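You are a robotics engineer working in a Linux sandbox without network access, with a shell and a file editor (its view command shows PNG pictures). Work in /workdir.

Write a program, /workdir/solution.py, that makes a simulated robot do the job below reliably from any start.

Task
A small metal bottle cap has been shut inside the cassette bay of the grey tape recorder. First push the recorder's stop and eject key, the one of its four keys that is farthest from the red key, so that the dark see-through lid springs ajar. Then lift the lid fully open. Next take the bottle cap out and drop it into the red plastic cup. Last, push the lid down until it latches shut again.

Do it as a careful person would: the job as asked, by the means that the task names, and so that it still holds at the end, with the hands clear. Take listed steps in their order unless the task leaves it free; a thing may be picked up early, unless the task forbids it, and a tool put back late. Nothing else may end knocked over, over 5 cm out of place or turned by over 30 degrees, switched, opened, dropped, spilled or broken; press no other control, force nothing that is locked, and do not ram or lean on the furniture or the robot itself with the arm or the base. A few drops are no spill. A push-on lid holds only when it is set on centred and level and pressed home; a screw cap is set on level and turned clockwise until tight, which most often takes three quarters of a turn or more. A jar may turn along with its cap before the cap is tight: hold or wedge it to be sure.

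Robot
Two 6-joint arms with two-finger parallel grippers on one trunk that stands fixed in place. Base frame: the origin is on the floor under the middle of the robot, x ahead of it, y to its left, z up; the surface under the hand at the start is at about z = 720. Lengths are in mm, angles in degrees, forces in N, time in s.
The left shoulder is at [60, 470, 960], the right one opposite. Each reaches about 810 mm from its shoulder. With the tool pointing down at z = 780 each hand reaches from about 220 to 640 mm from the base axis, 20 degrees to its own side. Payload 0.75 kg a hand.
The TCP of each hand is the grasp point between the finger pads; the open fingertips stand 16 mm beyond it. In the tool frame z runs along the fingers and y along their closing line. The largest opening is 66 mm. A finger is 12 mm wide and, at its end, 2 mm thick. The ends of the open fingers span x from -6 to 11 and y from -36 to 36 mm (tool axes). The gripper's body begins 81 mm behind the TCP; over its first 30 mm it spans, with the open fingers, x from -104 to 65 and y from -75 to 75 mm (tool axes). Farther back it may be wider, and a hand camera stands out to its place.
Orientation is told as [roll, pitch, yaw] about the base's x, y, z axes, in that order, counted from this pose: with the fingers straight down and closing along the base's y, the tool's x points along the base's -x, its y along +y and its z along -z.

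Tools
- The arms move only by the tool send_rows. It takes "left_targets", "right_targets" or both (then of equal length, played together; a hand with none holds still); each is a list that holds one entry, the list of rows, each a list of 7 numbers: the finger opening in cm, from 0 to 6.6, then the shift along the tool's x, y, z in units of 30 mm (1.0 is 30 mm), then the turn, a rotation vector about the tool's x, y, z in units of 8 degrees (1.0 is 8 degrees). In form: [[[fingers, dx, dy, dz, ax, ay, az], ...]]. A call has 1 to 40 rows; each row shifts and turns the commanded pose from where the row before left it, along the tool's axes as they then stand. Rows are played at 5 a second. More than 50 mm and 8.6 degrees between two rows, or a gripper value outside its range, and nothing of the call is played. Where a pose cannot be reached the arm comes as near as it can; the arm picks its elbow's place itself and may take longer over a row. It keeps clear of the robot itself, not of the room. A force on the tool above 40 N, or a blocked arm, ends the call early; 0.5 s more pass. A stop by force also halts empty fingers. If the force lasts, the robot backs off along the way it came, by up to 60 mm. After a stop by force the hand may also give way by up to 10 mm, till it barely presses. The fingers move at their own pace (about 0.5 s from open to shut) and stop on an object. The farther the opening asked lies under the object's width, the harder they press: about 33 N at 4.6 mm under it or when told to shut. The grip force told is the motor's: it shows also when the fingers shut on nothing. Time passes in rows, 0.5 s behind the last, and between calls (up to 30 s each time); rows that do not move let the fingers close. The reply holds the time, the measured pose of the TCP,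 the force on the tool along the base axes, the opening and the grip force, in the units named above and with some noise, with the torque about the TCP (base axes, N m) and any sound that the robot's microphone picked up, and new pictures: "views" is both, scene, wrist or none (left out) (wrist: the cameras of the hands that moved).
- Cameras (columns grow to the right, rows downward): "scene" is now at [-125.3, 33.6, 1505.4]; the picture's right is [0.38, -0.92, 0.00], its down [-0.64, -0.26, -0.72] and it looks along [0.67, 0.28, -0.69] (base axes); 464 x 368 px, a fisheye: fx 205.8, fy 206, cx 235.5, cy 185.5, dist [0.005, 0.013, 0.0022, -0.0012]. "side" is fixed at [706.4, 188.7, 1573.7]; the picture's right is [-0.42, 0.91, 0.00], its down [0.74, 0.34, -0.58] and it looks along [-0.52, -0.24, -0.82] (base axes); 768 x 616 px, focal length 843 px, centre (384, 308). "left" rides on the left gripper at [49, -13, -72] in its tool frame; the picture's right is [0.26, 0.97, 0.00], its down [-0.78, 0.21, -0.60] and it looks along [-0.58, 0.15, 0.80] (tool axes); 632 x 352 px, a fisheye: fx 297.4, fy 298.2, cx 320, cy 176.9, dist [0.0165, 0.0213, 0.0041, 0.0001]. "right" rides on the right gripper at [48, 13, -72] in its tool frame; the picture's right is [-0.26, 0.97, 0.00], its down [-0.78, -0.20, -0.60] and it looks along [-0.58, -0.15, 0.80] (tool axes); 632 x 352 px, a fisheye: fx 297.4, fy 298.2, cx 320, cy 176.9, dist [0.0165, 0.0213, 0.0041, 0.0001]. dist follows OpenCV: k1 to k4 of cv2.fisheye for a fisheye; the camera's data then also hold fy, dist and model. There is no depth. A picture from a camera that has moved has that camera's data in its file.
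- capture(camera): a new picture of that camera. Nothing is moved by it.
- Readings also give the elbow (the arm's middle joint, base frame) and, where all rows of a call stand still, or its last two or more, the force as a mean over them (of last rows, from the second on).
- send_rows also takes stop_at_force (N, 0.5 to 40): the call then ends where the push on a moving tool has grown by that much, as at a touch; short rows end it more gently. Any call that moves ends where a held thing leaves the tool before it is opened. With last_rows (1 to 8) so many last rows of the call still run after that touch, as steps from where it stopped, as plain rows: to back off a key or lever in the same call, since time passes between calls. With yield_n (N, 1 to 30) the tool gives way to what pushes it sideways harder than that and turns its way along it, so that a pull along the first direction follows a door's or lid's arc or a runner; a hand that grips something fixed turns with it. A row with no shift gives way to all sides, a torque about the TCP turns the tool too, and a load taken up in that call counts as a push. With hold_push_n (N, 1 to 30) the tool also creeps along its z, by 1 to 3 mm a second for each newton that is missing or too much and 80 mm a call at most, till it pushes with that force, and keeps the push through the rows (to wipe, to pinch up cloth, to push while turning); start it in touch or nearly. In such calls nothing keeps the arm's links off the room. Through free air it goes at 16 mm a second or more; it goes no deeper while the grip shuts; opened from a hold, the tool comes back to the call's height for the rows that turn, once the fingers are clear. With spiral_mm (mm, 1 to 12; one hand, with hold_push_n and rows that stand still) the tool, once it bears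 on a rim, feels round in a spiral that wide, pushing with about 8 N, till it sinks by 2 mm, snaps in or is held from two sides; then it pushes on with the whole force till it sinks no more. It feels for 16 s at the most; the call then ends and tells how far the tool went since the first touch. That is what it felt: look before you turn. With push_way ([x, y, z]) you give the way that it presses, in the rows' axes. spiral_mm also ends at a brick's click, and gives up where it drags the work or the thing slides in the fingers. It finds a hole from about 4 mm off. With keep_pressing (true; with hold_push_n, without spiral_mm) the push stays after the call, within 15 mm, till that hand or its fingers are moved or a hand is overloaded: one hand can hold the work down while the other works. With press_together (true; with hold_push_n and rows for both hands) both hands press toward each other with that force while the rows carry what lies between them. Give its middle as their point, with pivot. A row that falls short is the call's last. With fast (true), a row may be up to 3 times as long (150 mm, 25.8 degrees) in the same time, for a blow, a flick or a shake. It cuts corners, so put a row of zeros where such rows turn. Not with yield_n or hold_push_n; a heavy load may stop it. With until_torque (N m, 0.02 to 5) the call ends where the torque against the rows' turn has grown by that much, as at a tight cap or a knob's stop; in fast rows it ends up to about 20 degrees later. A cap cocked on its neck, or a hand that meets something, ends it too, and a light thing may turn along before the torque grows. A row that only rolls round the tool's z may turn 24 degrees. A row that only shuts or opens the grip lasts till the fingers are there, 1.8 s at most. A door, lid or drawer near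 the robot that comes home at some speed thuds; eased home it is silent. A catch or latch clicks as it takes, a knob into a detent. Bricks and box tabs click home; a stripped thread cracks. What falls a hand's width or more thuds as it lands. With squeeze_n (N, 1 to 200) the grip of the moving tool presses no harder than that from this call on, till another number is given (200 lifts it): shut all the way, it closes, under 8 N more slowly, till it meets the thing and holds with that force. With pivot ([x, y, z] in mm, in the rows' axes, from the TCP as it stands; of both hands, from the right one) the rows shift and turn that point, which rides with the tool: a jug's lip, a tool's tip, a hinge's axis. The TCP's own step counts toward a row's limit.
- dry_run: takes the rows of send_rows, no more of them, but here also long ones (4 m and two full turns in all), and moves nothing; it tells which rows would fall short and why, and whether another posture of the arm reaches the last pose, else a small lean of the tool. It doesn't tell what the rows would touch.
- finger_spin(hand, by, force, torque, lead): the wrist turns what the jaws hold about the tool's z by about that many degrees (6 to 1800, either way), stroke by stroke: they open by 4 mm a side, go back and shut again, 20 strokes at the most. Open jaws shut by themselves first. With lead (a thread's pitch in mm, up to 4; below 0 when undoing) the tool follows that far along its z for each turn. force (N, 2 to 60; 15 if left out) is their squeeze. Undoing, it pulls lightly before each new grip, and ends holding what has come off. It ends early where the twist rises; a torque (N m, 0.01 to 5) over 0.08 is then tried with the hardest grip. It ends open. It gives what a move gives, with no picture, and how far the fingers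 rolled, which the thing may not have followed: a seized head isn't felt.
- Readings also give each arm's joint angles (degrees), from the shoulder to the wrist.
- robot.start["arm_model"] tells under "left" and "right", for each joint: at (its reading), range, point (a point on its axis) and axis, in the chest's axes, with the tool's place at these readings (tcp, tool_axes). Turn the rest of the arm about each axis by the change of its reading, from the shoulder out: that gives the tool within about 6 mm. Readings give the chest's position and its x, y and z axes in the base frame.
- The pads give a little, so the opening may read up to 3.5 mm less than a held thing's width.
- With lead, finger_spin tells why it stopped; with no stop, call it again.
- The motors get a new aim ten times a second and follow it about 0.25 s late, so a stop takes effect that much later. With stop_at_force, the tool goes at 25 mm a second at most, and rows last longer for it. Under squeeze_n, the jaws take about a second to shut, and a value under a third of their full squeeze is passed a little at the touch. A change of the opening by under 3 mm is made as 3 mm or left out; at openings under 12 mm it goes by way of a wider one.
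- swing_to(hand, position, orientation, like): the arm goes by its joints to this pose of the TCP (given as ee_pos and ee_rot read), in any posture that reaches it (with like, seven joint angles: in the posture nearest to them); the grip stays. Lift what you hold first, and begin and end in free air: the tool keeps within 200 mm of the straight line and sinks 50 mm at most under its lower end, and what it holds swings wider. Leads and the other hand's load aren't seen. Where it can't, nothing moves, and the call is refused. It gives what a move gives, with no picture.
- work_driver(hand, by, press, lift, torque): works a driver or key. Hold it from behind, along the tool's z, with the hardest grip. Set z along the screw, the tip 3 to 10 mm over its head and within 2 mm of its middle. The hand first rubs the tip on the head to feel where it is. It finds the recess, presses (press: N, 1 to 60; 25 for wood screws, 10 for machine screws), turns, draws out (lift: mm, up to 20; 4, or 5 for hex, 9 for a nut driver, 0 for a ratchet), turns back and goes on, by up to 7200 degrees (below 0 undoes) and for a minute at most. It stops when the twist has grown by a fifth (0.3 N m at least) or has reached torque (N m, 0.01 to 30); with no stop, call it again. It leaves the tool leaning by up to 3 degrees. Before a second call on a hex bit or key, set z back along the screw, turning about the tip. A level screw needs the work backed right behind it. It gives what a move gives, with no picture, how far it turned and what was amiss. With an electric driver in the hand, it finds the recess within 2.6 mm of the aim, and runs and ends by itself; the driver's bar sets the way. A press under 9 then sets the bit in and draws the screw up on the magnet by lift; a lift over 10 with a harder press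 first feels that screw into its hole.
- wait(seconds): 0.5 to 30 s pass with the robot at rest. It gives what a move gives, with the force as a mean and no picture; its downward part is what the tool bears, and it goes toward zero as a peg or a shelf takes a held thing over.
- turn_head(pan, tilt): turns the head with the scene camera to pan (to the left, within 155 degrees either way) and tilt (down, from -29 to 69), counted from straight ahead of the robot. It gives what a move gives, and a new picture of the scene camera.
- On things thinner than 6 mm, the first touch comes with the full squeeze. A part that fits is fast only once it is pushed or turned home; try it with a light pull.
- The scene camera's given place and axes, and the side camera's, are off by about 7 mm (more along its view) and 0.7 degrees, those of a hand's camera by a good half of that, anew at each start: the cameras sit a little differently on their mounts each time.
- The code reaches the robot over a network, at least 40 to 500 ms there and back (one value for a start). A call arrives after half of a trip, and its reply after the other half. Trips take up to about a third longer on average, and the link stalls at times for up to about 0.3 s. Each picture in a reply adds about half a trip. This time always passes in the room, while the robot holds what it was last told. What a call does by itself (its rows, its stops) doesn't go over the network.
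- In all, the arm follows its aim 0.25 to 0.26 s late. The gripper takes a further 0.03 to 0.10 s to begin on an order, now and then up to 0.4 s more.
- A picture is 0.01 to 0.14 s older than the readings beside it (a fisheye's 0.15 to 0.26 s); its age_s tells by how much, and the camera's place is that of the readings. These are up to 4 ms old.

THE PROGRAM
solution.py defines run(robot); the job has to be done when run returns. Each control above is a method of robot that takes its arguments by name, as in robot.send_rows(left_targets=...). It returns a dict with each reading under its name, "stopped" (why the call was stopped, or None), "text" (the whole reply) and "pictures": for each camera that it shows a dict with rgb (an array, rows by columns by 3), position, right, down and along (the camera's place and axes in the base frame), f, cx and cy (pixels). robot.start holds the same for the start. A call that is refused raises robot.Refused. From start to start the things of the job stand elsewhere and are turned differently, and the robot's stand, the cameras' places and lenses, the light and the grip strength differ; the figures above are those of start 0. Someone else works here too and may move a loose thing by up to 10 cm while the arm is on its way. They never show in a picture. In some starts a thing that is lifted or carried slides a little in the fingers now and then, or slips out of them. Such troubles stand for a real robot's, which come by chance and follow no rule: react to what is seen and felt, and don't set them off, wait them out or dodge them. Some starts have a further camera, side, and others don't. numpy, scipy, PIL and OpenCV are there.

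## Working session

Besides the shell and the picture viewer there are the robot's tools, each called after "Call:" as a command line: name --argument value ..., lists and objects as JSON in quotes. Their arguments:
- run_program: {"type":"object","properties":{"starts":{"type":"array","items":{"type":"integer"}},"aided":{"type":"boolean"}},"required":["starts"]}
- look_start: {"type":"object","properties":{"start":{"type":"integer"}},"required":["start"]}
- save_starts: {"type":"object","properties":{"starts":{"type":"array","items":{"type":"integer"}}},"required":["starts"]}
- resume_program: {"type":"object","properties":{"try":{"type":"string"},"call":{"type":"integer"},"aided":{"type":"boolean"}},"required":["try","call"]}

Start 0 reads:
t: 0.0
left_ee_pos: [350.8, 50.2, 1031.7]
left_ee_rot: [0.7, 0.5, -0.1]
left_contact_force: [1.1, -0.6, -0.1]
left_moment: [0.03, -0.05, 0.01]
left_gripper_width: 66.0
left_finger_force: 0.1
left_joint angles: [55.3, 34.6, 0.0, 44.2, 0.0, 102.1, 55.2]
left_elbow: [184.9, 289.9, 1173.1]
right_ee_pos: [346.0, -234.5, 1066.2]
right_ee_rot: [-0.3, 0.5, 0.1]
right_contact_force: [0.3, -0.6, 0.0]
right_moment: [-0.01, 0.0, -0.01]
right_gripper_width: 66.0
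right_finger_force: 0.2
right_joint angles: [39.4, 2.5, 0.0, 85.8, 0.1, 92.3, 39.2]
right_elbow: [116.1, -424.0, 1257.1]
chest position: [0.0, -0.2, 960.0]
chest axes: [[1.0, 0.0, 0.0], [0.0, 1.0, 0.0], [0.0, 0.0, 1.0]]
head pan, tilt: [22.3, 43.6]
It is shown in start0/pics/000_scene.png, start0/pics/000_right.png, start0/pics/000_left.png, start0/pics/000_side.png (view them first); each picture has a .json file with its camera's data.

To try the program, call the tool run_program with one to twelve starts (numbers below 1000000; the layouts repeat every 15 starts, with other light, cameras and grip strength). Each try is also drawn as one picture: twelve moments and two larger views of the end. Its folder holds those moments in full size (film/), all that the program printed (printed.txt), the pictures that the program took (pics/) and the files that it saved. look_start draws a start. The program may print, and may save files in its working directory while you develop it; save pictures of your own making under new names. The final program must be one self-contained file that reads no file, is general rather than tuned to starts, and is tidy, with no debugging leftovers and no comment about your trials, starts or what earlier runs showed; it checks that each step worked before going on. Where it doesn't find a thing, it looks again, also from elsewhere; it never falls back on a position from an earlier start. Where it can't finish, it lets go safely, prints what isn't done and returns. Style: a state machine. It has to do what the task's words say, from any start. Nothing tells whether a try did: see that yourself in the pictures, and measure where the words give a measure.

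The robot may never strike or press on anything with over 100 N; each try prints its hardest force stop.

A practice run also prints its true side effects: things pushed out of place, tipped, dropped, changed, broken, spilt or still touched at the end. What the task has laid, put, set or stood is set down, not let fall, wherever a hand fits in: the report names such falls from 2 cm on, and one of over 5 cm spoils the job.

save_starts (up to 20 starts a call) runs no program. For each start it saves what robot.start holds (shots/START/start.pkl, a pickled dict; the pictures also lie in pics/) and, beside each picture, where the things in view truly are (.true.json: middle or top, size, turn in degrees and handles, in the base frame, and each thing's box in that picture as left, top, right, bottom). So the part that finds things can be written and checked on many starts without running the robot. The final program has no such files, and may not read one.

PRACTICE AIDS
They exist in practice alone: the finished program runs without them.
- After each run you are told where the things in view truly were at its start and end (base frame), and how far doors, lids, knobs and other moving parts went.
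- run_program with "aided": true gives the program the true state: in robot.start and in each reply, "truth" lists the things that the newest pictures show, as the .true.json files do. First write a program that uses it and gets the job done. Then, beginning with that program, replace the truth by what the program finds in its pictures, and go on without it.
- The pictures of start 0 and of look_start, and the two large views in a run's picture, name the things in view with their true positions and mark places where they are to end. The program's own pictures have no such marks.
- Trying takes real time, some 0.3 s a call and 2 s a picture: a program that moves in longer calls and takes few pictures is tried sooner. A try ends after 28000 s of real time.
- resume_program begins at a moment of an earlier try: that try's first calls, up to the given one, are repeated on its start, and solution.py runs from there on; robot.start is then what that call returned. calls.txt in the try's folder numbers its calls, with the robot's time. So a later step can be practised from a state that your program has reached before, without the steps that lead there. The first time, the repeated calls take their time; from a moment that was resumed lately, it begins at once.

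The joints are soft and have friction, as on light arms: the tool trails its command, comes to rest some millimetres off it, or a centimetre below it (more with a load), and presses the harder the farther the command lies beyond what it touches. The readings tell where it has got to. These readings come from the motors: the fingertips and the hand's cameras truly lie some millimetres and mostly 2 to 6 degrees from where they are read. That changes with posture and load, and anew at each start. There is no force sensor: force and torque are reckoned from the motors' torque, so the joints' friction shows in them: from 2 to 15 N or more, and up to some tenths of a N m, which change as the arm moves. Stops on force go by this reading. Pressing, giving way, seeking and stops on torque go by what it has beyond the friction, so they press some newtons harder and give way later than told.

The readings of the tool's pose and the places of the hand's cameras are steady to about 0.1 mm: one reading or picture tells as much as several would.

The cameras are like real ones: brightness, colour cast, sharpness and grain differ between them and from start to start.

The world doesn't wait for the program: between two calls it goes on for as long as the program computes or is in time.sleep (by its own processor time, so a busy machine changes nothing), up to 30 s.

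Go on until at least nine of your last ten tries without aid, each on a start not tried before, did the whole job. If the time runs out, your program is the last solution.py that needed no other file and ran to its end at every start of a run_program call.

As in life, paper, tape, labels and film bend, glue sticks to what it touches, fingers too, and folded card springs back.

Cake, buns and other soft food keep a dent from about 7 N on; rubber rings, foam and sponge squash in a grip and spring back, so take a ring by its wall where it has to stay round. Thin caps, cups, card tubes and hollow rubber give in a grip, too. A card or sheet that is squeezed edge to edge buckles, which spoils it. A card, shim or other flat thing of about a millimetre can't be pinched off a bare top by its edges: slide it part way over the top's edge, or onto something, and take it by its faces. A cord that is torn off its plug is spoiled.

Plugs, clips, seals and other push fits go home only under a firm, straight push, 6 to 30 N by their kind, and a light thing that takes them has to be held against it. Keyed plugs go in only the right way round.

```bash
cd /workdir; ls -laR . | head -50; cat start0/pics/*.json; nproc; python3 -c "import cv2, scipy, numpy; print(cv2.__version__, scipy.__version__, numpy.__version__)"; pip list 2>/dev/null
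```

```text
.:
total 16
drwxr-xr-x  4 agent agent 4096 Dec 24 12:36 .
drwxr-xr-x 22 root  root  4096 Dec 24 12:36 ..
drwxr-xr-x  2 agent agent 4096 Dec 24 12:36 pics
drwxr-xr-x  3 agent agent 4096 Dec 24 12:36 start0

./pics:
total 8
drwxr-xr-x 2 agent agent 4096 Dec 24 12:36 .
drwxr-xr-x 4 agent agent 4096 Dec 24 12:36 ..

./start0:
total 12
drwxr-xr-x 3 agent agent 4096 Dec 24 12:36 .
drwxr-xr-x 4 agent agent 4096 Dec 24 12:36 ..
drwxr-xr-x 2 agent agent 4096 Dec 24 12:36 pics

./start0/pics:
total 1696
drwxr-xr-x 2 agent agent   4096 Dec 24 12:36 .
drwxr-xr-x 3 agent agent   4096 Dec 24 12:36 ..
-rw-r--r-- 1 agent agent    269 Jan  1  1970 000_left.json
-rw-r--r-- 1 agent agent 368259 Jan  1  1970 000_left.png
-rw-r--r-- 1 agent agent    274 Jan  1  1970 000_right.json
-rw-r--r-- 1 agent agent 358417 Jan  1  1970 000_right.png
-rw-r--r-- 1 agent agent    269 Jan  1  1970 000_scene.json
-rw-r--r-- 1 agent agent 229896 Jan  1  1970 000_scene.png
-rw-r--r-- 1 agent agent    195 Jan  1  1970 000_side.json
-rw-r--r-- 1 agent agent 749539 Jan  1  1970 000_side.png
{"position": [302.4, 36.9, 1104.0], "right": [-0.2543, 0.967, 0.0128], "down": [0.7818, 0.1977, 0.5913], "along": [0.5693, 0.1604, -0.8063], "f": 297.4, "cx": 320.0, "cy": 176.9, "fy": 298.2, "dist": [0.0165, 0.0213, 0.0041, 0.0001], "model": "fisheye", "age_s": 0.191}{"position": [298.0, -221.5, 1139.8], "right": [0.2539, 0.9672, -0.0084], "down": [0.7821, -0.2001, 0.5902], "along": [0.5691, -0.1564, -0.8072], "f": 297.4, "cx": 320.0, "cy": 176.9, "fy": 298.2, "dist": [0.0165, 0.0213, 0.0041, 0.0001], "model": "fisheye", "age_s": 0.178}{"position": [-125.3, 33.6, 1505.4], "right": [0.3802, -0.9249, 0.0], "down": [-0.6375, -0.262, -0.7246], "along": [0.6702, 0.2755, -0.6892], "f": 205.8, "cx": 235.5, "cy": 185.5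, "fy": 206.0, "dist": [0.005, 0.013, 0.0022, -0.0012], "model": "fisheye", "age_s": 0.214}{"position": [706.4, 188.7, 1573.7], "right": [-0.4209, 0.9071, 0.0], "down": [0.741, 0.3438, -0.5768], "along": [-0.5232, -0.2428, -0.8169], "f": 843.1, "cx": 384.0, "cy": 308.0, "age_s": 0.106}2
4.12.0 1.16.1 2.3.5
```

View /workdir/start0/pics/000_scene.png

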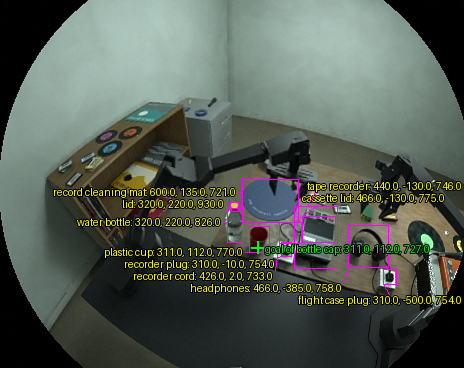

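View /workdir/start0/pics/000_right.png

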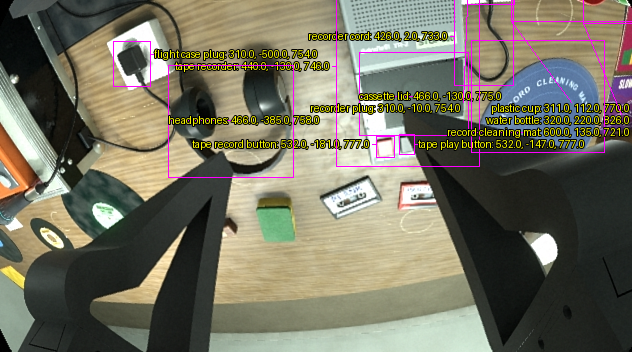

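View /workdir/start0/pics/000_left.png

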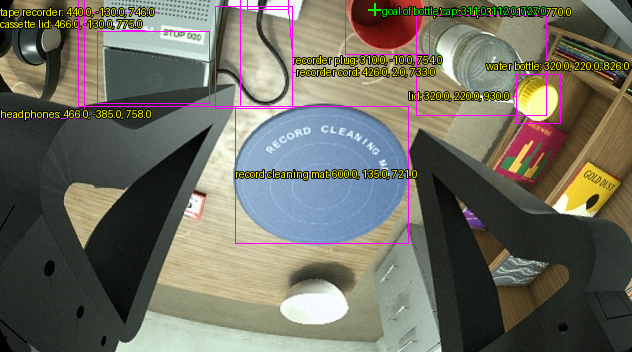

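View /workdir/start0/pics/000_side.png

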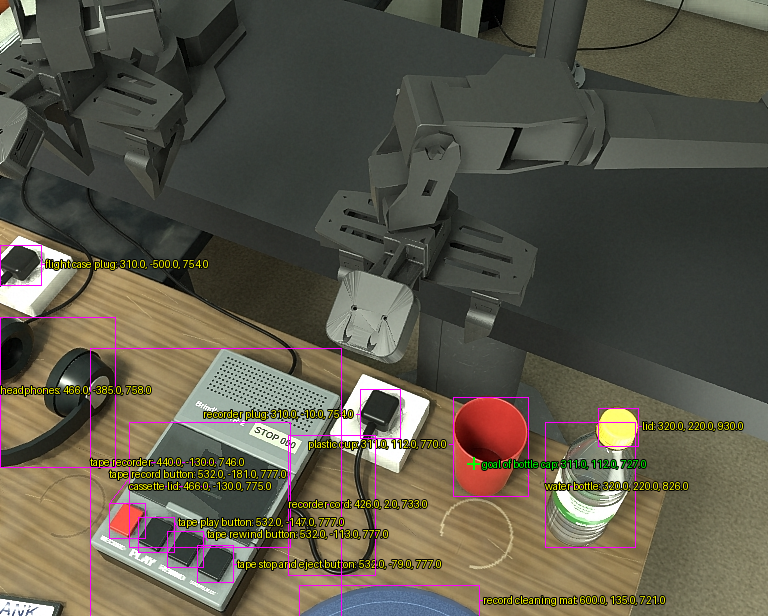

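Call:
save_starts --starts '[0,1,2,3,4,5,6,7,8,9,10,11,12,13,14,15,16,17,18,19]'

```text
shots/0: start.pkl, pics/000_scene.true.json, pics/000_right.true.json, pics/000_left.true.json, pics/000_side.true.json
shots/1: start.pkl, pics/000_scene.true.json, pics/000_right.true.json, pics/000_left.true.json, pics/000_side.true.json
shots/2: start.pkl, pics/000_scene.true.json, pics/000_right.true.json, pics/000_left.true.json, pics/000_side.true.json
shots/3: start.pkl, pics/000_scene.true.json, pics/000_right.true.json, pics/000_left.true.json, pics/000_side.true.json
shots/4: start.pkl, pics/000_scene.true.json, pics/000_right.true.json, pics/000_left.true.json, pics/000_side.true.json
shots/5: start.pkl, pics/000_scene.true.json, pics/000_right.true.json, pics/000_left.true.json, pics/000_side.true.json
shots/6: start.pkl, pics/000_scene.true.json, pics/000_right.true.json, pics/000_left.true.json, pics/000_side.true.json
shots/7: start.pkl, pics/000_scene.true.json, pics/000_right.true.json, pics/000_left.true.json, pics/000_side.true.json
shots/8: start.pkl, pics/000_scene.true.json, pics/000_right.true.json, pics/000_left.true.json, pics/000_side.true.json
shots/9: start.pkl, pics/000_scene.true.json, pics/000_right.true.json, pics/000_left.true.json, pics/000_side.true.json
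shots/10: start.pkl, pics/000_scene.true.json, pics/000_right.true.json, pics/000_left.true.json, pics/000_side.true.json
shots/11: start.pkl, pics/000_scene.true.json, pics/000_right.true.json, pics/000_left.true.json, pics/000_side.true.json
shots/12: start.pkl, pics/000_scene.true.json, pics/000_right.true.json, pics/000_left.true.json, pics/000_side.true.json
shots/13: start.pkl, pics/000_scene.true.json, pics/000_right.true.json, pics/000_left.true.json, pics/000_side.true.json
shots/14: start.pkl, pics/000_scene.true.json, pics/000_right.true.json, pics/000_left.true.json, pics/000_side.true.json
shots/15: start.pkl, pics/000_scene.true.json, pics/000_right.true.json, pics/000_left.true.json, pics/000_side.true.json
shots/16: start.pkl, pics/000_scene.true.json, pics/000_right.true.json, pics/000_left.true.json, pics/000_side.true.json
shots/17: start.pkl, pics/000_scene.true.json, pics/000_right.true.json, pics/000_left.true.json, pics/000_side.true.json
shots/18: start.pkl, pics/000_scene.true.json, pics/000_right.true.json, pics/000_left.true.json, pics/000_side.true.json
shots/19: start.pkl, pics/000_scene.true.json, pics/000_right.true.json, pics/000_left.true.json, pics/000_side.true.json
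```

```bash
cd /workdir; ls -R shots/0; cat shots/0/pics/000_side.true.json; echo; python3 -c "
import pickle
d=pickle.load(open('shots/0/start.pkl','rb'))
for k,v in d.items():
    if k=='pictures':
        for c,p in v.items(): print(c,{a:(b if a!='rgb' else b.shape) for a,b in p.items()})
    else: print(k,repr(v))
"
```

```text
shots/0:
pics
start.pkl

shots/0/pics:
000_left.json
000_left.png
000_left.true.json
000_right.json
000_right.png
000_right.true.json
000_scene.json
000_scene.png
000_scene.true.json
000_side.json
000_side.png
000_side.true.json
{"time_s": 0.0, "things": [{"name": "tape stop and eject button", "centre": [532.0, -79.0, 777.0], "handles": [[532.0, -79.0, 781.0]], "moves": "slides", "axis": [0.0, 0.0, -1.0], "now": -0.0, "shut_open": [0.0, 4.0], "box": [197, 545, 233, 582]}, {"name": "cassette lid", "centre": [466.0, -130.0, 775.0], "handles": [[504.0, -130.0, 783.0]], "moves": "turns", "axis": [0.0, -1.0, 0.0], "pivot": [420.0, -130.0, 774.0], "now": -0.0, "shut_open": [0.0, 100.0], "box": [129, 422, 290, 547]}, {"name": "plastic cup", "centre": [311.0, 112.0, 770.0], "size": [74.0, 72.0, 100.0], "yaw": 136.0, "tilt": 0, "foot_top_z": [720.0, 820.0], "box": [453, 397, 528, 496]}, {"name": "lid", "centre": [320.0, 220.0, 930.0], "size": [32.0, 32.0, 13.0], "yaw": 90.0, "tilt": 0, "foot_top_z": [923.0, 936.0], "box": [598, 408, 638, 446]}, {"name": "recorder plug", "centre": [310.0, -10.0, 754.0], "size": [34.0, 38.0, 41.0], "yaw": 90.0, "tilt": 0, "foot_top_z": [733.0, 774.0], "box": [360, 389, 400, 438]}, {"name": "water bottle", "centre": [320.0, 220.0, 826.0], "size": [64.0, 64.0, 213.0], "yaw": 90.0, "tilt": 0, "foot_top_z": [720.0, 933.0], "box": [545, 422, 635, 547]}, {"name": "recorder cord", "centre": [426.0, 2.0, 733.0], "corners": [[344.0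, -10.0, 763.0], [440.0, -55.0, 735.0], [475.0, 23.0, 723.0], [434.0, 39.0, 724.0]], "top_z": 764.0, "box": [288, 435, 375, 575]}, {"name": "tape record button", "centre": [532.0, -181.0, 777.0], "handles": [[532.0, -181.0, 781.0]], "moves": "slides", "axis": [0.0, 0.0, -1.0], "now": -0.0, "shut_open": [0.0, 4.0], "box": [109, 503, 145, 538]}, {"name": "tape recorder", "centre": [440.0, -130.0, 746.0], "size": [150.0, 250.0, 52.0], "yaw": 90.0, "tilt": 0, "foot_top_z": [720.0, 772.0], "box": [90, 348, 341, 616]}, {"name": "headphones", "centre": [466.0, -385.0, 758.0], "size": [180.0, 166.0, 77.0], "yaw": -90.0, "tilt": 0, "foot_top_z": [720.0, 797.0], "box": [0, 317, 115, 467]}, {"name": "tape play button", "centre": [532.0, -147.0, 777.0], "handles": [[532.0, -147.0, 781.0]], "moves": "slides", "axis": [0.0, 0.0, -1.0], "now": -0.0, "shut_open": [0.0, 4.0], "box": [138, 517, 174, 552]}, {"name": "tape rewind button", "centre": [532.0, -113.0, 777.0], "handles": [[532.0, -113.0, 781.0]], "moves": "slides", "axis": [0.0, 0.0, -1.0], "now": -0.0, "shut_open": [0.0, 4.0], "box": [167, 531, 203, 567]}, {"name": "flight case plug", "centre": [310.0, -500.0, 754.0], "size": [34.0, 38.0, 41.0], "yaw": 90.0, "tilt": 0, "foot_top_z": [733.0, 774.0], "box": [0, 245, 41, 285]}, {"name": "record cleaning mat", "centre": [600.0, 135.0, 721.0], "size": [296.0, 296.0, 3.0], "yaw": 90.0, "tilt": 0, "foot_top_z": [720.0, 723.0], "box": [299, 585, 479, 616]}]}
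stopped None
text 't: 0.0\nleft_ee_pos: [350.8, 50.2, 1031.7]\nleft_ee_rot: [0.7, 0.5, -0.1]\nleft_contact_force: [1.1, -0.6, -0.1]\nleft_moment: [0.03, -0.05, 0.01]\nleft_gripper_width: 66.0\nleft_finger_force: 0.1\nleft_joint angles: [55.3, 34.6, 0.0, 44.2, 0.0, 102.1, 55.2]\nleft_elbow: [184.9, 289.9, 1173.1]\nright_ee_pos: [346.0, -234.5, 1066.2]\nright_ee_rot: [-0.3, 0.5, 0.1]\nright_contact_force: [0.3, -0.6, 0.0]\nright_moment: [-0.01, 0.0, -0.01]\nright_gripper_width: 66.0\nright_finger_force: 0.2\nright_joint angles: [39.4, 2.5, 0.0, 85.8, 0.1, 92.3, 39.2]\nright_elbow: [116.1, -424.0, 1257.1]\nchest position: [0.0, -0.2, 960.0]\nchest axes: [[1.0, 0.0, 0.0], [0.0, 1.0, 0.0], [0.0, 0.0, 1.0]]\nhead pan, tilt: [22.3, 43.6]'
t 0.0
left_ee_pos [350.8, 50.2, 1031.7]
left_ee_rot [0.7, 0.5, -0.1]
left_contact_force [1.1, -0.6, -0.1]
left_moment [0.03, -0.05, 0.01]
left_gripper_width 66.0
left_finger_force 0.1
left_joint angles [55.3, 34.6, 0.0, 44.2, 0.0, 102.1, 55.2]
left_elbow [184.9, 289.9, 1173.1]
right_ee_pos [346.0, -234.5, 1066.2]
right_ee_rot [-0.3, 0.5, 0.1]
right_contact_force [0.3, -0.6, 0.0]
right_moment [-0.01, 0.0, -0.01]
right_gripper_width 66.0
right_finger_force 0.2
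right_joint angles [39.4, 2.5, 0.0, 85.8, 0.1, 92.3, 39.2]
right_elbow [116.1, -424.0, 1257.1]
chest position [0.0, -0.2, 960.0]
chest axes [[1.0, 0.0, 0.0], [0.0, 1.0, 0.0], [0.0, 0.0, 1.0]]
head pan, tilt [22.3, 43.6]
scene {'position': array([-125.3,   33.6, 1505.4]), 'right': array([ 0.3802, -0.9249,  0.    ]), 'down': array([-0.6375, -0.262 , -0.7246]), 'along': array([ 0.6702,  0.2755, -0.6892]), 'f': 205.8, 'cx': 235.5, 'cy': 185.5, 'fy': 206.0, 'dist': array([ 0.005 ,  0.013 ,  0.0022, -0.0012]), 'model': 'fisheye', 'age_s': 0.214, 'rgb': (368, 464, 3)}
right {'position': array([ 298. , -221.5, 1139.8]), 'right': array([ 0.2539,  0.9672, -0.0084]), 'down': array([ 0.7821, -0.2001,  0.5902]), 'along': array([ 0.5691, -0.1564, -0.8072]), 'f': 297.4, 'cx': 320.0, 'cy': 176.9, 'fy': 298.2, 'dist': array([0.0165, 0.0213, 0.0041, 0.0001]), 'model': 'fisheye', 'age_s': 0.178, 'rgb': (352, 632, 3)}
left {'position': array([ 302.4,   36.9, 1104. ]), 'right': array([-0.2543,  0.967 ,  0.0128]), 'down': array([0.7818, 0.1977, 0.5913]), 'along': array([ 0.5693,  0.1604, -0.8063]), 'f': 297.4, 'cx': 320.0, 'cy': 176.9, 'fy': 298.2, 'dist': array([0.0165, 0.0213, 0.0041, 0.0001]), 'model': 'fisheye', 'age_s': 0.191, 'rgb': (352, 632, 3)}
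side {'position': array([ 706.4,  188.7, 1573.7]), 'right': array([-0.4209,  0.9071,  0.    ]), 'down': array([ 0.741 ,  0.3438, -0.5768]), 'along': array([-0.5232, -0.2428, -0.8169]), 'f': 843.1, 'cx': 384.0, 'cy': 308.0, 'age_s': 0.106, 'rgb': (616, 768, 3)}
arm_model {'left': {'at': [55.28, 34.57, 0.0, 44.2, 0.04, 102.07, 55.15], 'range': [[-175.0, 175.0], [-104.0, 70.0], [0.0, 0.0], [2.0, 178.0], [-175.0, 175.0], [-105.0, 126.0], [-175.0, 175.0]], 'point': [[60.0, 470.0, -48.0], [60.0, 470.0, 0.0], [60.0, 470.0, 0.0], [184.9, 289.8, 213.2], [296.6, 128.5, 252.2], [352.5, 47.9, 271.7], [351.5, 49.1, 166.9]], 'axis': [[0.0, 0.0, -1.0], [0.822, 0.5695, 0.0], [0.0, 0.0, 0.0], [0.822, 0.5695, 0.0], [-0.5586, 0.8062, -0.1947], [0.822, 0.5694, -0.0007], [0.0089, -0.0116, 0.9999]], 'slides': [False, False, False, False, False, False, False], 'tcp': [350.8, 50.2, 71.9], 'tool_axes': [[-1.0, 0.0016, 0.0082], [0.0017, 0.9999, 0.0116], [-0.0082, 0.0116, -0.9999]]}, 'right': {'at': [39.42, 2.52, 0.0, 85.82, 0.09, 92.27, 39.24], 'range': [[-175.0, 175.0], [-104.0, 70.0], [0.0, 0.0], [2.0, 178.0], [-175.0, 175.0], [-105.0, 126.0], [-175.0, 175.0]], 'point': [[60.0, -470.0, -48.1], [60.0, -470.0, 0.0], [60.0, -470.0, 0.0], [116.1, -423.8, 297.1], [270.6, -296.9, 302.9], [347.8, -233.4, 305.8], [346.8, -234.0, 201.1]], 'axis': [[0.0, 0.0, 1.0], [-0.6351, 0.7725, 0.0], [0.0, 0.0, 0.0], [-0.6351, 0.7725, 0.0], [0.7721, 0.6348, 0.029], [-0.6351, 0.7724, 0.0016], [-0.0092, -0.0055, -0.9999]], 'slides': [False, False, False, False, False, False, False], 'tcp': [346.0, -234.5, 106.1], 'tool_axes': [[-1.0, -0.0024, 0.0084], [-0.0025, 1.0, -0.0055], [-0.0084, -0.0055, -1.0]]}}
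```

```bash
cd /workdir; cat > summ.py <<'E'
import json,pickle,glob,sys,os
for s in sorted(int(x) for x in os.listdir('shots')):
    d=pickle.load(open(f'shots/{s}/start.pkl','rb'))
    th={}
    for f in glob.glob(f'shots/{s}/pics/*.true.json'):
        for t in json.load(open(f))['things']: th[t['name']]=t
    print('==',s,'L',d['left_ee_pos'],d['left_ee_rot'],'R',d['right_ee_pos'],d['right_ee_rot'],'chest',d['chest position'],d['head pan, tilt'],list(d['pictures']) if 'pictures' in d else [k for k in ('scene','side') if k in d])
    for n in ['tape recorder','cassette lid','tape stop and eject button','tape record button','plastic cup','water bottle','bottle cap']:
        if n in th:
            t=th[n]; print('    ',n,{k:v for k,v in t.items() if k in('centre','size','yaw','pivot','handles','shut_open')})
    print('    others',[ (n,th[n]['centre']) for n in th if not n.startswith('tape') and n not in ('cassette lid','plastic cup','water bottle')])
E
python3 summ.py
```

```text
== 0 L [350.8, 50.2, 1031.7] [0.7, 0.5, -0.1] R [346.0, -234.5, 1066.2] [-0.3, 0.5, 0.1] chest [0.0, -0.2, 960.0] [22.3, 43.6] ['scene', 'right', 'left', 'side']
     tape recorder {'centre': [440.0, -130.0, 746.0], 'size': [150.0, 250.0, 52.0], 'yaw': 90.0}
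     cassette lid {'centre': [466.0, -130.0, 775.0], 'handles': [[504.0, -130.0, 783.0]], 'pivot': [420.0, -130.0, 774.0], 'shut_open': [0.0, 100.0]}
     tape stop and eject button {'centre': [532.0, -79.0, 777.0], 'handles': [[532.0, -79.0, 781.0]], 'shut_open': [0.0, 4.0]}
     tape record button {'centre': [532.0, -181.0, 777.0], 'handles': [[532.0, -181.0, 781.0]], 'shut_open': [0.0, 4.0]}
     plastic cup {'centre': [311.0, 112.0, 770.0], 'size': [74.0, 72.0, 100.0], 'yaw': 136.0}
     water bottle {'centre': [320.0, 220.0, 826.0], 'size': [64.0, 64.0, 213.0], 'yaw': 90.0}
    others [('lid', [320.0, 220.0, 930.0]), ('recorder plug', [310.0, -10.0, 754.0]), ('recorder cord', [426.0, 2.0, 733.0]), ('headphones', [466.0, -385.0, 758.0]), ('flight case plug', [310.0, -500.0, 754.0]), ('record cleaning mat', [600.0, 135.0, 721.0])]
== 1 L [287.5, 37.6, 1050.8] [0.8, 0.3, -0.1] R [375.5, -287.3, 1078.9] [-0.3, 0.5, 0.1] chest [0.0, -0.0, 960.2] [-19.5, 68.8] ['scene', 'right', 'left', 'side']
     tape recorder {'centre': [490.0, -180.0, 746.0], 'size': [150.0, 250.0, 52.0], 'yaw': 90.0}
     cassette lid {'centre': [516.0, -180.0, 775.0], 'handles': [[554.0, -180.0, 783.0]], 'pivot': [470.0, -180.0, 774.0], 'shut_open': [0.0, 100.0]}
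     tape stop and eject button {'centre': [582.0, -129.0, 777.0], 'handles': [[582.0, -129.0, 781.0]], 'shut_open': [0.0, 4.0]}
     tape record button {'centre': [582.0, -231.0, 777.0], 'handles': [[582.0, -231.0, 781.0]], 'shut_open': [0.0, 4.0]}
     plastic cup {'centre': [321.0, 56.0, 770.0], 'size': [74.0, 72.0, 100.0], 'yaw': -172.0}
     water bottle {'centre': [370.0, 170.0, 826.0], 'size': [64.0, 64.0, 213.0], 'yaw': 90.0}
    others [('lid', [370.0, 170.0, 930.0]), ('recorder plug', [360.0, -60.0, 754.0]), ('headphones', [516.0, -435.0, 758.0]), ('recorder cord', [476.0, -48.0, 733.0]), ('flight case plug', [360.0, -550.0, 754.0])]
== 2 L [346.9, 72.3, 1005.0] [0.7, 0.4, 0.0] R [313.6, -164.6, 1089.8] [-0.3, 0.4, 0.1] chest [-0.1, 0.1, 960.0] [13.8, 29.7] ['scene', 'right', 'left', 'side']
     tape recorder {'centre': [440.0, -130.0, 746.0], 'size': [150.0, 250.0, 52.0], 'yaw': 90.0}
     cassette lid {'centre': [466.0, -130.0, 775.0], 'handles': [[504.0, -130.0, 783.0]], 'pivot': [420.0, -130.0, 774.0], 'shut_open': [0.0, 100.0]}
     tape stop and eject button {'centre': [532.0, -79.0, 777.0], 'handles': [[532.0, -79.0, 781.0]], 'shut_open': [0.0, 4.0]}
     tape record button {'centre': [532.0, -181.0, 777.0], 'handles': [[532.0, -181.0, 781.0]], 'shut_open': [0.0, 4.0]}
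     plastic cup {'centre': [363.0, 100.0, 770.0], 'size': [74.0, 72.0, 100.0], 'yaw': 1.0}
     water bottle {'centre': [320.0, 220.0, 826.0], 'size': [64.0, 64.0, 213.0], 'yaw': 90.0}
    others [('lid', [320.0, 220.0, 930.0]), ('recorder plug', [310.0, -10.0, 754.0]), ('recorder cord', [426.0, 2.0, 733.0]), ('record cleaning mat', [600.0, 135.0, 721.0]), ('headphones', [466.0, -385.0, 758.0])]
== 3 L [338.0, 106.9, 1043.4] [0.6, 0.4, 0.0] R [317.5, -157.2, 1034.6] [-0.4, 0.3, 0.0] chest [-0.1, 0.0, 960.0] [7.4, 33.3] ['scene', 'right', 'left', 'side']
     tape recorder {'centre': [490.0, -130.0, 746.0], 'size': [150.0, 250.0, 52.0], 'yaw': 90.0}
     cassette lid {'centre': [516.0, -130.0, 775.0], 'handles': [[554.0, -130.0, 783.0]], 'pivot': [470.0, -130.0, 774.0], 'shut_open': [0.0, 100.0]}
     tape stop and eject button {'centre': [582.0, -79.0, 777.0], 'handles': [[582.0, -79.0, 781.0]], 'shut_open': [0.0, 4.0]}
     tape record button {'centre': [582.0, -181.0, 777.0], 'handles': [[582.0, -181.0, 781.0]], 'shut_open': [0.0, 4.0]}
     plastic cup {'centre': [435.0, 133.0, 770.0], 'size': [74.0, 72.0, 100.0], 'yaw': -88.0}
     water bottle {'centre': [370.0, 220.0, 826.0], 'size': [64.0, 64.0, 213.0], 'yaw': 90.0}
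    others [('lid', [370.0, 220.0, 930.0]), ('recorder plug', [360.0, -10.0, 754.0]), ('recorder cord', [476.0, 2.0, 733.0]), ('headphones', [516.0, -385.0, 758.0]), ('flight case plug', [360.0, -500.0, 754.0]), ('record cleaning mat', [650.0, 135.0, 721.0])]
== 4 L [340.3, 97.4, 1038.0] [0.6, 0.5, -0.1] R [342.7, -239.5, 1091.9] [-0.4, 0.4, 0.1] chest [-0.0, -0.0, 959.9] [2.7, 52.5] ['scene', 'right', 'left', 'side']
     tape recorder {'centre': [440.0, -130.0, 746.0], 'size': [150.0, 250.0, 52.0], 'yaw': 90.0}
     cassette lid {'centre': [466.0, -130.0, 775.0], 'handles': [[504.0, -130.0, 783.0]], 'pivot': [420.0, -130.0, 774.0], 'shut_open': [0.0, 100.0]}
     tape stop and eject button {'centre': [532.0, -79.0, 777.0], 'handles': [[532.0, -79.0, 781.0]], 'shut_open': [0.0, 4.0]}
     tape record button {'centre': [532.0, -181.0, 777.0], 'handles': [[532.0, -181.0, 781.0]], 'shut_open': [0.0, 4.0]}
     plastic cup {'centre': [377.0, 128.0, 770.0], 'size': [74.0, 72.0, 100.0], 'yaw': 108.0}
     water bottle {'centre': [320.0, 220.0, 826.0], 'size': [64.0, 64.0, 213.0], 'yaw': 90.0}
    others [('lid', [320.0, 220.0, 930.0]), ('recorder plug', [310.0, -10.0, 754.0]), ('recorder cord', [426.0, 2.0, 733.0]), ('headphones', [466.0, -385.0, 758.0]), ('record cleaning mat', [600.0, 135.0, 721.0]), ('flight case plug', [310.0, -500.0, 754.0])]
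== 5 L [349.0, 59.8, 1004.9] [0.6, 0.4, 0.0] R [304.9, -180.7, 1090.7] [-0.5, 0.3, 0.1] chest [-0.1, -0.1, 960.0] [-10.7, 30.9] ['scene', 'right', 'left', 'side']
     tape recorder {'centre': [490.0, -130.0, 746.0], 'size': [150.0, 250.0, 52.0], 'yaw': 90.0}
     cassette lid {'centre': [516.0, -130.0, 775.0], 'handles': [[554.0, -130.0, 783.0]], 'pivot': [470.0, -130.0, 774.0], 'shut_open': [0.0, 100.0]}
     tape stop and eject button {'centre': [582.0, -79.0, 777.0], 'handles': [[582.0, -79.0, 781.0]], 'shut_open': [0.0, 4.0]}
     tape record button {'centre': [582.0, -181.0, 777.0], 'handles': [[582.0, -181.0, 781.0]], 'shut_open': [0.0, 4.0]}
     plastic cup {'centre': [348.0, 132.0, 770.0], 'size': [74.0, 72.0, 100.0], 'yaw': 79.0}
     water bottle {'centre': [370.0, 220.0, 826.0], 'size': [64.0, 64.0, 213.0], 'yaw': 90.0}
    others [('lid', [370.0, 220.0, 930.0]), ('recorder plug', [360.0, -10.0, 754.0]), ('recorder cord', [476.0, 3.0, 733.0]), ('record cleaning mat', [650.0, 135.0, 721.0]), ('headphones', [516.0, -385.0, 758.0])]
== 6 L [276.2, 88.8, 1054.2] [0.7, 0.4, 0.0] R [426.4, -248.4, 1006.0] [-0.4, 0.5, 0.1] chest [-0.1, -0.0, 959.9] [7.7, 46.2] ['scene', 'right', 'left', 'side']
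     tape recorder {'centre': [490.0, -130.0, 746.0], 'size': [150.0, 250.0, 52.0], 'yaw': 90.0}
     cassette lid {'centre': [516.0, -130.0, 775.0], 'handles': [[554.0, -130.0, 783.0]], 'pivot': [470.0, -130.0, 774.0], 'shut_open': [0.0, 100.0]}
     tape stop and eject button {'centre': [582.0, -79.0, 777.0], 'handles': [[582.0, -79.0, 781.0]], 'shut_open': [0.0, 4.0]}
     tape record button {'centre': [582.0, -181.0, 777.0], 'handles': [[582.0, -181.0, 781.0]], 'shut_open': [0.0, 4.0]}
     plastic cup {'centre': [347.0, 119.0, 770.0], 'size': [74.0, 72.0, 100.0], 'yaw': 109.0}
     water bottle {'centre': [370.0, 220.0, 826.0], 'size': [64.0, 64.0, 213.0], 'yaw': 90.0}
    others [('lid', [370.0, 220.0, 930.0]), ('headphones', [516.0, -385.0, 758.0]), ('recorder plug', [360.0, -10.0, 754.0]), ('flight case plug', [360.0, -500.0, 754.0]), ('recorder cord', [476.0, 2.0, 733.0]), ('cassette', [715.0, -250.0, 725.0]), ('flight case cord', [478.0, -567.0, 735.0]), ('sponge', [730.0, -400.0, 736.0])]
== 7 L [349.2, 58.3, 1004.6] [0.8, 0.4, 0.0] R [353.5, -276.5, 1037.3] [-0.4, 0.5, 0.1] chest [0.2, 0.1, 960.0] [6.7, 49.5] ['scene', 'right', 'left', 'side']
     tape recorder {'centre': [440.0, -180.0, 746.0], 'size': [150.0, 250.0, 52.0], 'yaw': 90.0}
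     cassette lid {'centre': [466.0, -180.0, 775.0], 'handles': [[504.0, -180.0, 783.0]], 'pivot': [420.0, -180.0, 774.0], 'shut_open': [0.0, 100.0]}
     tape stop and eject button {'centre': [532.0, -129.0, 777.0], 'handles': [[532.0, -129.0, 781.0]], 'shut_open': [0.0, 4.0]}
     tape record button {'centre': [532.0, -231.0, 777.0], 'handles': [[532.0, -231.0, 781.0]], 'shut_open': [0.0, 4.0]}
     plastic cup {'centre': [299.0, 54.0, 770.0], 'size': [74.0, 72.0, 100.0], 'yaw': 1.0}
     water bottle {'centre': [320.0, 170.0, 826.0], 'size': [64.0, 64.0, 213.0], 'yaw': 90.0}
    others [('lid', [320.0, 170.0, 930.0]), ('recorder plug', [310.0, -60.0, 754.0]), ('recorder cord', [426.0, -48.0, 733.0]), ('headphones', [466.0, -435.0, 758.0]), ('record cleaning mat', [600.0, 85.0, 721.0]), ('flight case plug', [310.0, -550.0, 754.0]), ('cassette', [665.0, -300.0, 725.0])]
== 8 L [347.7, 67.9, 1031.1] [0.7, 0.5, -0.1] R [298.9, -189.1, 1099.1] [-0.5, 0.5, 0.1] chest [-0.1, -0.1, 959.9] [14.4, 47.0] ['scene', 'right', 'left', 'side']
     tape recorder {'centre': [440.0, -130.0, 746.0], 'size': [150.0, 250.0, 52.0], 'yaw': 90.0}
     cassette lid {'centre': [466.0, -130.0, 775.0], 'handles': [[504.0, -130.0, 783.0]], 'pivot': [420.0, -130.0, 774.0], 'shut_open': [0.0, 100.0]}
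     tape stop and eject button {'centre': [532.0, -79.0, 777.0], 'handles': [[532.0, -79.0, 781.0]], 'shut_open': [0.0, 4.0]}
     tape record button {'centre': [532.0, -181.0, 777.0], 'handles': [[532.0, -181.0, 781.0]], 'shut_open': [0.0, 4.0]}
     plastic cup {'centre': [331.0, 91.0, 770.0], 'size': [74.0, 72.0, 100.0], 'yaw': -102.0}
     water bottle {'centre': [320.0, 220.0, 826.0], 'size': [64.0, 64.0, 213.0], 'yaw': 90.0}
    others [('lid', [320.0, 220.0, 930.0]), ('recorder plug', [310.0, -10.0, 754.0]), ('recorder cord', [426.0, 3.0, 733.0]), ('record cleaning mat', [600.0, 135.0, 721.0]), ('headphones', [466.0, -385.0, 758.0])]
== 9 L [277.2, 85.8, 1075.7] [0.6, 0.2, 0.1] R [300.6, -187.9, 1132.8] [-0.3, 0.4, 0.1] chest [-0.0, -0.1, 960.1] [-10.7, 62.2] ['scene', 'right', 'left', 'side']
     tape recorder {'centre': [440.0, -130.0, 746.0], 'size': [150.0, 250.0, 52.0], 'yaw': 90.0}
     cassette lid {'centre': [466.0, -130.0, 775.0], 'handles': [[504.0, -130.0, 783.0]], 'pivot': [420.0, -130.0, 774.0], 'shut_open': [0.0, 100.0]}
     tape stop and eject button {'centre': [532.0, -79.0, 777.0], 'handles': [[532.0, -79.0, 781.0]], 'shut_open': [0.0, 4.0]}
     tape record button {'centre': [532.0, -181.0, 777.0], 'handles': [[532.0, -181.0, 781.0]], 'shut_open': [0.0, 4.0]}
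     plastic cup {'centre': [358.0, 113.0, 770.0], 'size': [74.0, 72.0, 100.0], 'yaw': -39.0}
     water bottle {'centre': [320.0, 220.0, 826.0], 'size': [64.0, 64.0, 213.0], 'yaw': 90.0}
    others [('lid', [320.0, 220.0, 930.0]), ('recorder plug', [310.0, -10.0, 754.0]), ('recorder cord', [426.0, 3.0, 733.0]), ('headphones', [466.0, -385.0, 758.0])]
== 10 L [349.0, 60.3, 1004.7] [0.7, 0.4, -0.1] R [395.6, -273.0, 1041.8] [-0.4, 0.5, 0.1] chest [-0.1, 0.0, 960.0] [-16.8, 36.6] ['scene', 'right', 'left', 'side']
     tape recorder {'centre': [440.0, -130.0, 746.0], 'size': [150.0, 250.0, 52.0], 'yaw': 90.0}
     cassette lid {'centre': [466.0, -130.0, 775.0], 'handles': [[504.0, -130.0, 783.0]], 'pivot': [420.0, -130.0, 774.0], 'shut_open': [0.0, 100.0]}
     tape stop and eject button {'centre': [532.0, -79.0, 777.0], 'handles': [[532.0, -79.0, 781.0]], 'shut_open': [0.0, 4.0]}
     tape record button {'centre': [532.0, -181.0, 777.0], 'handles': [[532.0, -181.0, 781.0]], 'shut_open': [0.0, 4.0]}
     plastic cup {'centre': [370.0, 97.0, 770.0], 'size': [74.0, 72.0, 100.0], 'yaw': 92.0}
     water bottle {'centre': [320.0, 220.0, 826.0], 'size': [64.0, 64.0, 213.0], 'yaw': 90.0}
    others [('lid', [320.0, 220.0, 930.0]), ('recorder plug', [310.0, -10.0, 754.0]), ('recorder cord', [426.0, 2.0, 733.0]), ('headphones', [466.0, -385.0, 758.0]), ('flight case plug', [310.0, -500.0, 754.0]), ('record cleaning mat', [600.0, 135.0, 721.0]), ('cassette', [665.0, -250.0, 725.0]), ('flight case cord', [428.0, -567.0, 735.0])]
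== 11 L [349.6, 54.3, 1004.4] [0.7, 0.5, -0.1] R [345.1, -296.5, 1080.7] [-0.3, 0.5, 0.1] chest [-0.1, 0.2, 960.0] [-29.8, 55.7] ['scene', 'right', 'left', 'side']
     tape recorder {'centre': [440.0, -180.0, 746.0], 'size': [150.0, 250.0, 52.0], 'yaw': 90.0}
     cassette lid {'centre': [466.0, -180.0, 775.0], 'handles': [[504.0, -180.0, 783.0]], 'pivot': [420.0, -180.0, 774.0], 'shut_open': [0.0, 100.0]}
     tape stop and eject button {'centre': [532.0, -129.0, 777.0], 'handles': [[532.0, -129.0, 781.0]], 'shut_open': [0.0, 4.0]}
     tape record button {'centre': [532.0, -231.0, 777.0], 'handles': [[532.0, -231.0, 781.0]], 'shut_open': [0.0, 4.0]}
     plastic cup {'centre': [397.0, 71.0, 770.0], 'size': [74.0, 72.0, 100.0], 'yaw': -7.0}
     water bottle {'centre': [320.0, 170.0, 826.0], 'size': [64.0, 64.0, 213.0], 'yaw': 90.0}
    others [('lid', [320.0, 170.0, 930.0]), ('recorder plug', [310.0, -60.0, 754.0]), ('recorder cord', [426.0, -48.0, 733.0]), ('headphones', [466.0, -435.0, 758.0]), ('record cleaning mat', [600.0, 85.0, 721.0]), ('flight case plug', [310.0, -550.0, 754.0])]
== 12 L [348.4, 65.3, 1038.8] [0.7, 0.4, 0.0] R [340.9, -310.5, 1120.6] [-0.2, 0.5, 0.2] chest [-0.1, 0.2, 960.1] [21.2, 68.8] ['scene', 'right', 'left', 'side']
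     tape recorder {'centre': [490.0, -180.0, 746.0], 'size': [150.0, 250.0, 52.0], 'yaw': 90.0}
     cassette lid {'centre': [516.0, -180.0, 775.0], 'handles': [[554.0, -180.0, 783.0]], 'pivot': [470.0, -180.0, 774.0], 'shut_open': [0.0, 100.0]}
     tape stop and eject button {'centre': [582.0, -129.0, 777.0], 'handles': [[582.0, -129.0, 781.0]], 'shut_open': [0.0, 4.0]}
     tape record button {'centre': [582.0, -231.0, 777.0], 'handles': [[582.0, -231.0, 781.0]], 'shut_open': [0.0, 4.0]}
     plastic cup {'centre': [421.0, 73.0, 770.0], 'size': [74.0, 72.0, 100.0], 'yaw': -133.0}
     water bottle {'centre': [370.0, 170.0, 826.0], 'size': [64.0, 64.0, 213.0], 'yaw': 90.0}
    others [('lid', [370.0, 170.0, 930.0]), ('recorder plug', [360.0, -60.0, 754.0]), ('recorder cord', [476.0, -48.0, 733.0]), ('headphones', [516.0, -435.0, 758.0]), ('flight case plug', [360.0, -550.0, 754.0]), ('record cleaning mat', [650.0, 85.0, 721.0])]
== 13 L [281.2, 72.6, 1054.4] [0.6, 0.3, 0.0] R [374.0, -185.6, 1006.4] [-0.3, 0.5, 0.1] chest [-0.0, 0.1, 959.9] [31.2, 56.9] ['scene', 'right', 'left', 'side']
     tape recorder {'centre': [440.0, -80.0, 746.0], 'size': [150.0, 250.0, 52.0], 'yaw': 90.0}
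     cassette lid {'centre': [466.0, -80.0, 775.0], 'handles': [[504.0, -80.0, 783.0]], 'pivot': [420.0, -80.0, 774.0], 'shut_open': [0.0, 100.0]}
     tape stop and eject button {'centre': [532.0, -29.0, 777.0], 'handles': [[532.0, -29.0, 781.0]], 'shut_open': [0.0, 4.0]}
     tape record button {'centre': [532.0, -131.0, 777.0], 'handles': [[532.0, -131.0, 781.0]], 'shut_open': [0.0, 4.0]}
     plastic cup {'centre': [392.0, 119.0, 770.0], 'size': [74.0, 72.0, 100.0], 'yaw': 86.0}
     water bottle {'centre': [320.0, 270.0, 826.0], 'size': [64.0, 64.0, 213.0], 'yaw': 90.0}
    others [('lid', [320.0, 270.0, 930.0]), ('headphones', [466.0, -335.0, 758.0]), ('recorder plug', [310.0, 40.0, 754.0]), ('recorder cord', [426.0, 52.0, 733.0]), ('flight case plug', [310.0, -450.0, 754.0]), ('cassette', [690.0, -60.0, 725.0]), ('flight case cord', [428.0, -517.0, 735.0])]
== 14 L [352.0, 37.1, 1004.4] [0.7, 0.4, -0.1] R [406.8, -335.0, 1072.6] [-0.2, 0.4, 0.1] chest [-0.1, -0.2, 960.1] [-22.4, 65.6] ['scene', 'right', 'left', 'side']
     tape recorder {'centre': [490.0, -180.0, 746.0], 'size': [150.0, 250.0, 52.0], 'yaw': 90.0}
     cassette lid {'centre': [516.0, -180.0, 775.0], 'handles': [[554.0, -180.0, 783.0]], 'pivot': [470.0, -180.0, 774.0], 'shut_open': [0.0, 100.0]}
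     tape stop and eject button {'centre': [582.0, -129.0, 777.0], 'handles': [[582.0, -129.0, 781.0]], 'shut_open': [0.0, 4.0]}
     tape record button {'centre': [582.0, -231.0, 777.0], 'handles': [[582.0, -231.0, 781.0]], 'shut_open': [0.0, 4.0]}
     plastic cup {'centre': [352.0, 54.0, 770.0], 'size': [74.0, 72.0, 100.0], 'yaw': -110.0}
     water bottle {'centre': [370.0, 170.0, 826.0], 'size': [64.0, 64.0, 213.0], 'yaw': 90.0}
    others [('lid', [370.0, 170.0, 930.0]), ('recorder plug', [360.0, -60.0, 754.0]), ('recorder cord', [476.0, -48.0, 733.0]), ('headphones', [516.0, -435.0, 758.0]), ('flight case plug', [360.0, -550.0, 754.0]), ('record cleaning mat', [650.0, 85.0, 721.0]), ('flight case cord', [478.0, -617.0, 735.0])]
== 15 L [346.9, 69.8, 1004.4] [0.6, 0.5, -0.1] R [328.8, -258.4, 1059.5] [-0.3, 0.4, 0.1] chest [0.0, 0.1, 960.0] [-21.4, 55.9] ['scene', 'right', 'left', 'side']
     tape recorder {'centre': [440.0, -130.0, 746.0], 'size': [150.0, 250.0, 52.0], 'yaw': 90.0}
     cassette lid {'centre': [466.0, -130.0, 775.0], 'handles': [[504.0, -130.0, 783.0]], 'pivot': [420.0, -130.0, 774.0], 'shut_open': [0.0, 100.0]}
     tape stop and eject button {'centre': [532.0, -79.0, 777.0], 'handles': [[532.0, -79.0, 781.0]], 'shut_open': [0.0, 4.0]}
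     tape record button {'centre': [532.0, -181.0, 777.0], 'handles': [[532.0, -181.0, 781.0]], 'shut_open': [0.0, 4.0]}
     plastic cup {'centre': [311.0, 112.0, 770.0], 'size': [74.0, 72.0, 100.0], 'yaw': 136.0}
     water bottle {'centre': [320.0, 220.0, 826.0], 'size': [64.0, 64.0, 213.0], 'yaw': 90.0}
    others [('lid', [320.0, 220.0, 930.0]), ('recorder plug', [310.0, -10.0, 754.0]), ('recorder cord', [426.0, 2.0, 733.0]), ('headphones', [466.0, -385.0, 758.0]), ('flight case plug', [310.0, -500.0, 754.0]), ('record cleaning mat', [600.0, 135.0, 721.0])]
== 16 L [352.3, 35.9, 1004.1] [0.7, 0.4, -0.1] R [417.1, -373.8, 1080.3] [-0.1, 0.6, 0.0] chest [0.1, 0.0, 960.0] [-9.8, 54.3] ['scene', 'right', 'left', 'side']
     tape recorder {'centre': [490.0, -180.0, 746.0], 'size': [150.0, 250.0, 52.0], 'yaw': 90.0}
     cassette lid {'centre': [516.0, -180.0, 775.0], 'handles': [[554.0, -180.0, 783.0]], 'pivot': [470.0, -180.0, 774.0], 'shut_open': [0.0, 100.0]}
     tape stop and eject button {'centre': [582.0, -129.0, 777.0], 'handles': [[582.0, -129.0, 781.0]], 'shut_open': [0.0, 4.0]}
     tape record button {'centre': [582.0, -231.0, 777.0], 'handles': [[582.0, -231.0, 781.0]], 'shut_open': [0.0, 4.0]}
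     plastic cup {'centre': [321.0, 56.0, 770.0], 'size': [74.0, 72.0, 100.0], 'yaw': -172.0}
     water bottle {'centre': [370.0, 170.0, 826.0], 'size': [64.0, 64.0, 213.0], 'yaw': 90.0}
    others [('lid', [370.0, 170.0, 930.0]), ('recorder plug', [360.0, -60.0, 754.0]), ('recorder cord', [476.0, -48.0, 733.0]), ('headphones', [516.0, -435.0, 758.0]), ('flight case plug', [360.0, -550.0, 754.0]), ('record cleaning mat', [650.0, 85.0, 721.0]), ('flight case cord', [478.0, -617.0, 735.0])]
== 17 L [336.5, 111.0, 1004.9] [0.7, 0.4, 0.0] R [308.4, -173.7, 1062.6] [-0.5, 0.5, 0.0] chest [-0.0, -0.0, 960.1] [13.5, 61.7] ['scene', 'right', 'left', 'side']
     tape recorder {'centre': [440.0, -130.0, 746.0], 'size': [150.0, 250.0, 52.0], 'yaw': 90.0}
     cassette lid {'centre': [466.0, -130.0, 775.0], 'handles': [[504.0, -130.0, 783.0]], 'pivot': [420.0, -130.0, 774.0], 'shut_open': [0.0, 100.0]}
     tape stop and eject button {'centre': [532.0, -79.0, 777.0], 'handles': [[532.0, -79.0, 781.0]], 'shut_open': [0.0, 4.0]}
     tape record button {'centre': [532.0, -181.0, 777.0], 'handles': [[532.0, -181.0, 781.0]], 'shut_open': [0.0, 4.0]}
     plastic cup {'centre': [363.0, 100.0, 770.0], 'size': [74.0, 72.0, 100.0], 'yaw': 1.0}
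     water bottle {'centre': [320.0, 220.0, 826.0], 'size': [64.0, 64.0, 213.0], 'yaw': 90.0}
    others [('lid', [320.0, 220.0, 930.0]), ('recorder plug', [310.0, -10.0, 754.0]), ('recorder cord', [426.0, 2.0, 733.0]), ('record cleaning mat', [600.0, 135.0, 721.0]), ('headphones', [466.0, -385.0, 758.0]), ('flight case plug', [310.0, -500.0, 754.0])]
== 18 L [282.9, 66.2, 1081.6] [0.5, 0.3, -0.1] R [289.5, -204.6, 1124.8] [-0.4, 0.2, 0.1] chest [0.0, 0.1, 960.0] [-14.0, 66.5] ['scene', 'right', 'left', 'side']
     tape recorder {'centre': [490.0, -130.0, 746.0], 'size': [150.0, 250.0, 52.0], 'yaw': 90.0}
     cassette lid {'centre': [516.0, -130.0, 775.0], 'handles': [[554.0, -130.0, 783.0]], 'pivot': [470.0, -130.0, 774.0], 'shut_open': [0.0, 100.0]}
     tape stop and eject button {'centre': [582.0, -79.0, 777.0], 'handles': [[582.0, -79.0, 781.0]], 'shut_open': [0.0, 4.0]}
     plastic cup {'centre': [435.0, 133.0, 770.0], 'size': [74.0, 72.0, 100.0], 'yaw': -88.0}
     water bottle {'centre': [370.0, 220.0, 826.0], 'size': [64.0, 64.0, 213.0], 'yaw': 90.0}
    others [('lid', [370.0, 220.0, 930.0]), ('recorder plug', [360.0, -10.0, 754.0]), ('recorder cord', [476.0, 3.0, 733.0])]
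== 19 L [282.7, 63.4, 1075.9] [0.6, 0.4, 0.0] R [291.0, -202.4, 1127.0] [-0.5, 0.2, 0.1] chest [0.1, 0.1, 960.0] [17.9, 48.7] ['scene', 'right', 'left', 'side']
     tape recorder {'centre': [440.0, -130.0, 746.0], 'size': [150.0, 250.0, 52.0], 'yaw': 90.0}
     cassette lid {'centre': [466.0, -130.0, 775.0], 'handles': [[504.0, -130.0, 783.0]], 'pivot': [420.0, -130.0, 774.0], 'shut_open': [0.0, 100.0]}
     tape stop and eject button {'centre': [532.0, -79.0, 777.0], 'handles': [[532.0, -79.0, 781.0]], 'shut_open': [0.0, 4.0]}
     tape record button {'centre': [532.0, -181.0, 777.0], 'handles': [[532.0, -181.0, 781.0]], 'shut_open': [0.0, 4.0]}
     plastic cup {'centre': [377.0, 128.0, 770.0], 'size': [74.0, 72.0, 100.0], 'yaw': 108.0}
     water bottle {'centre': [320.0, 220.0, 826.0], 'size': [64.0, 64.0, 213.0], 'yaw': 90.0}
    others [('lid', [320.0, 220.0, 930.0]), ('recorder plug', [310.0, -10.0, 754.0]), ('recorder cord', [426.0, 3.0, 733.0]), ('headphones', [466.0, -385.0, 758.0])]
```

```bash
cd /workdir; cat > mont.py <<'E'
import sys,numpy as np
from PIL import Image, ImageDraw
def mont(files,out,cols=3,scale=1.0,labels=None):
    ims=[Image.open(f).convert('RGB') if isinstance(f,str) else Image.fromarray(f) for f in files]
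    ims=[i.resize((int(i.width*scale),int(i.height*scale)),Image.LANCZOS) for i in ims]
    w=max(i.width for i in ims);h=max(i.height for i in ims)
    rows=(len(ims)+cols-1)//cols
    M=Image.new('RGB',(w*cols,h*rows))
    d=ImageDraw.Draw(M)
    for k,i in enumerate(ims):
        M.paste(i,((k%cols)*w,(k//cols)*h))
        lab=labels[k] if labels else (files[k][-40:] if isinstance(files[k],str) else str(k))
        d.text(((k%cols)*w+2,(k//cols)*h+2),lab,fill=(255,255,0))
    M.save(out)
if __name__=='__main__':
    mont(sys.argv[4:],sys.argv[1],int(sys.argv[2]),float(sys.argv[3]))
E
mkdir -p v; python3 mont.py v/a.png 3 1 shots/{0,1,2,3,4,5,6,7,8,9,10,11}/pics/000_right.png; python3 -c "
from PIL import Image
i=Image.open('shots/0/pics/000_side.png').crop((70,330,370,616)).resize((1200,1144),Image.LANCZOS).save('v/b.png')"
```

```text
(no output)
```

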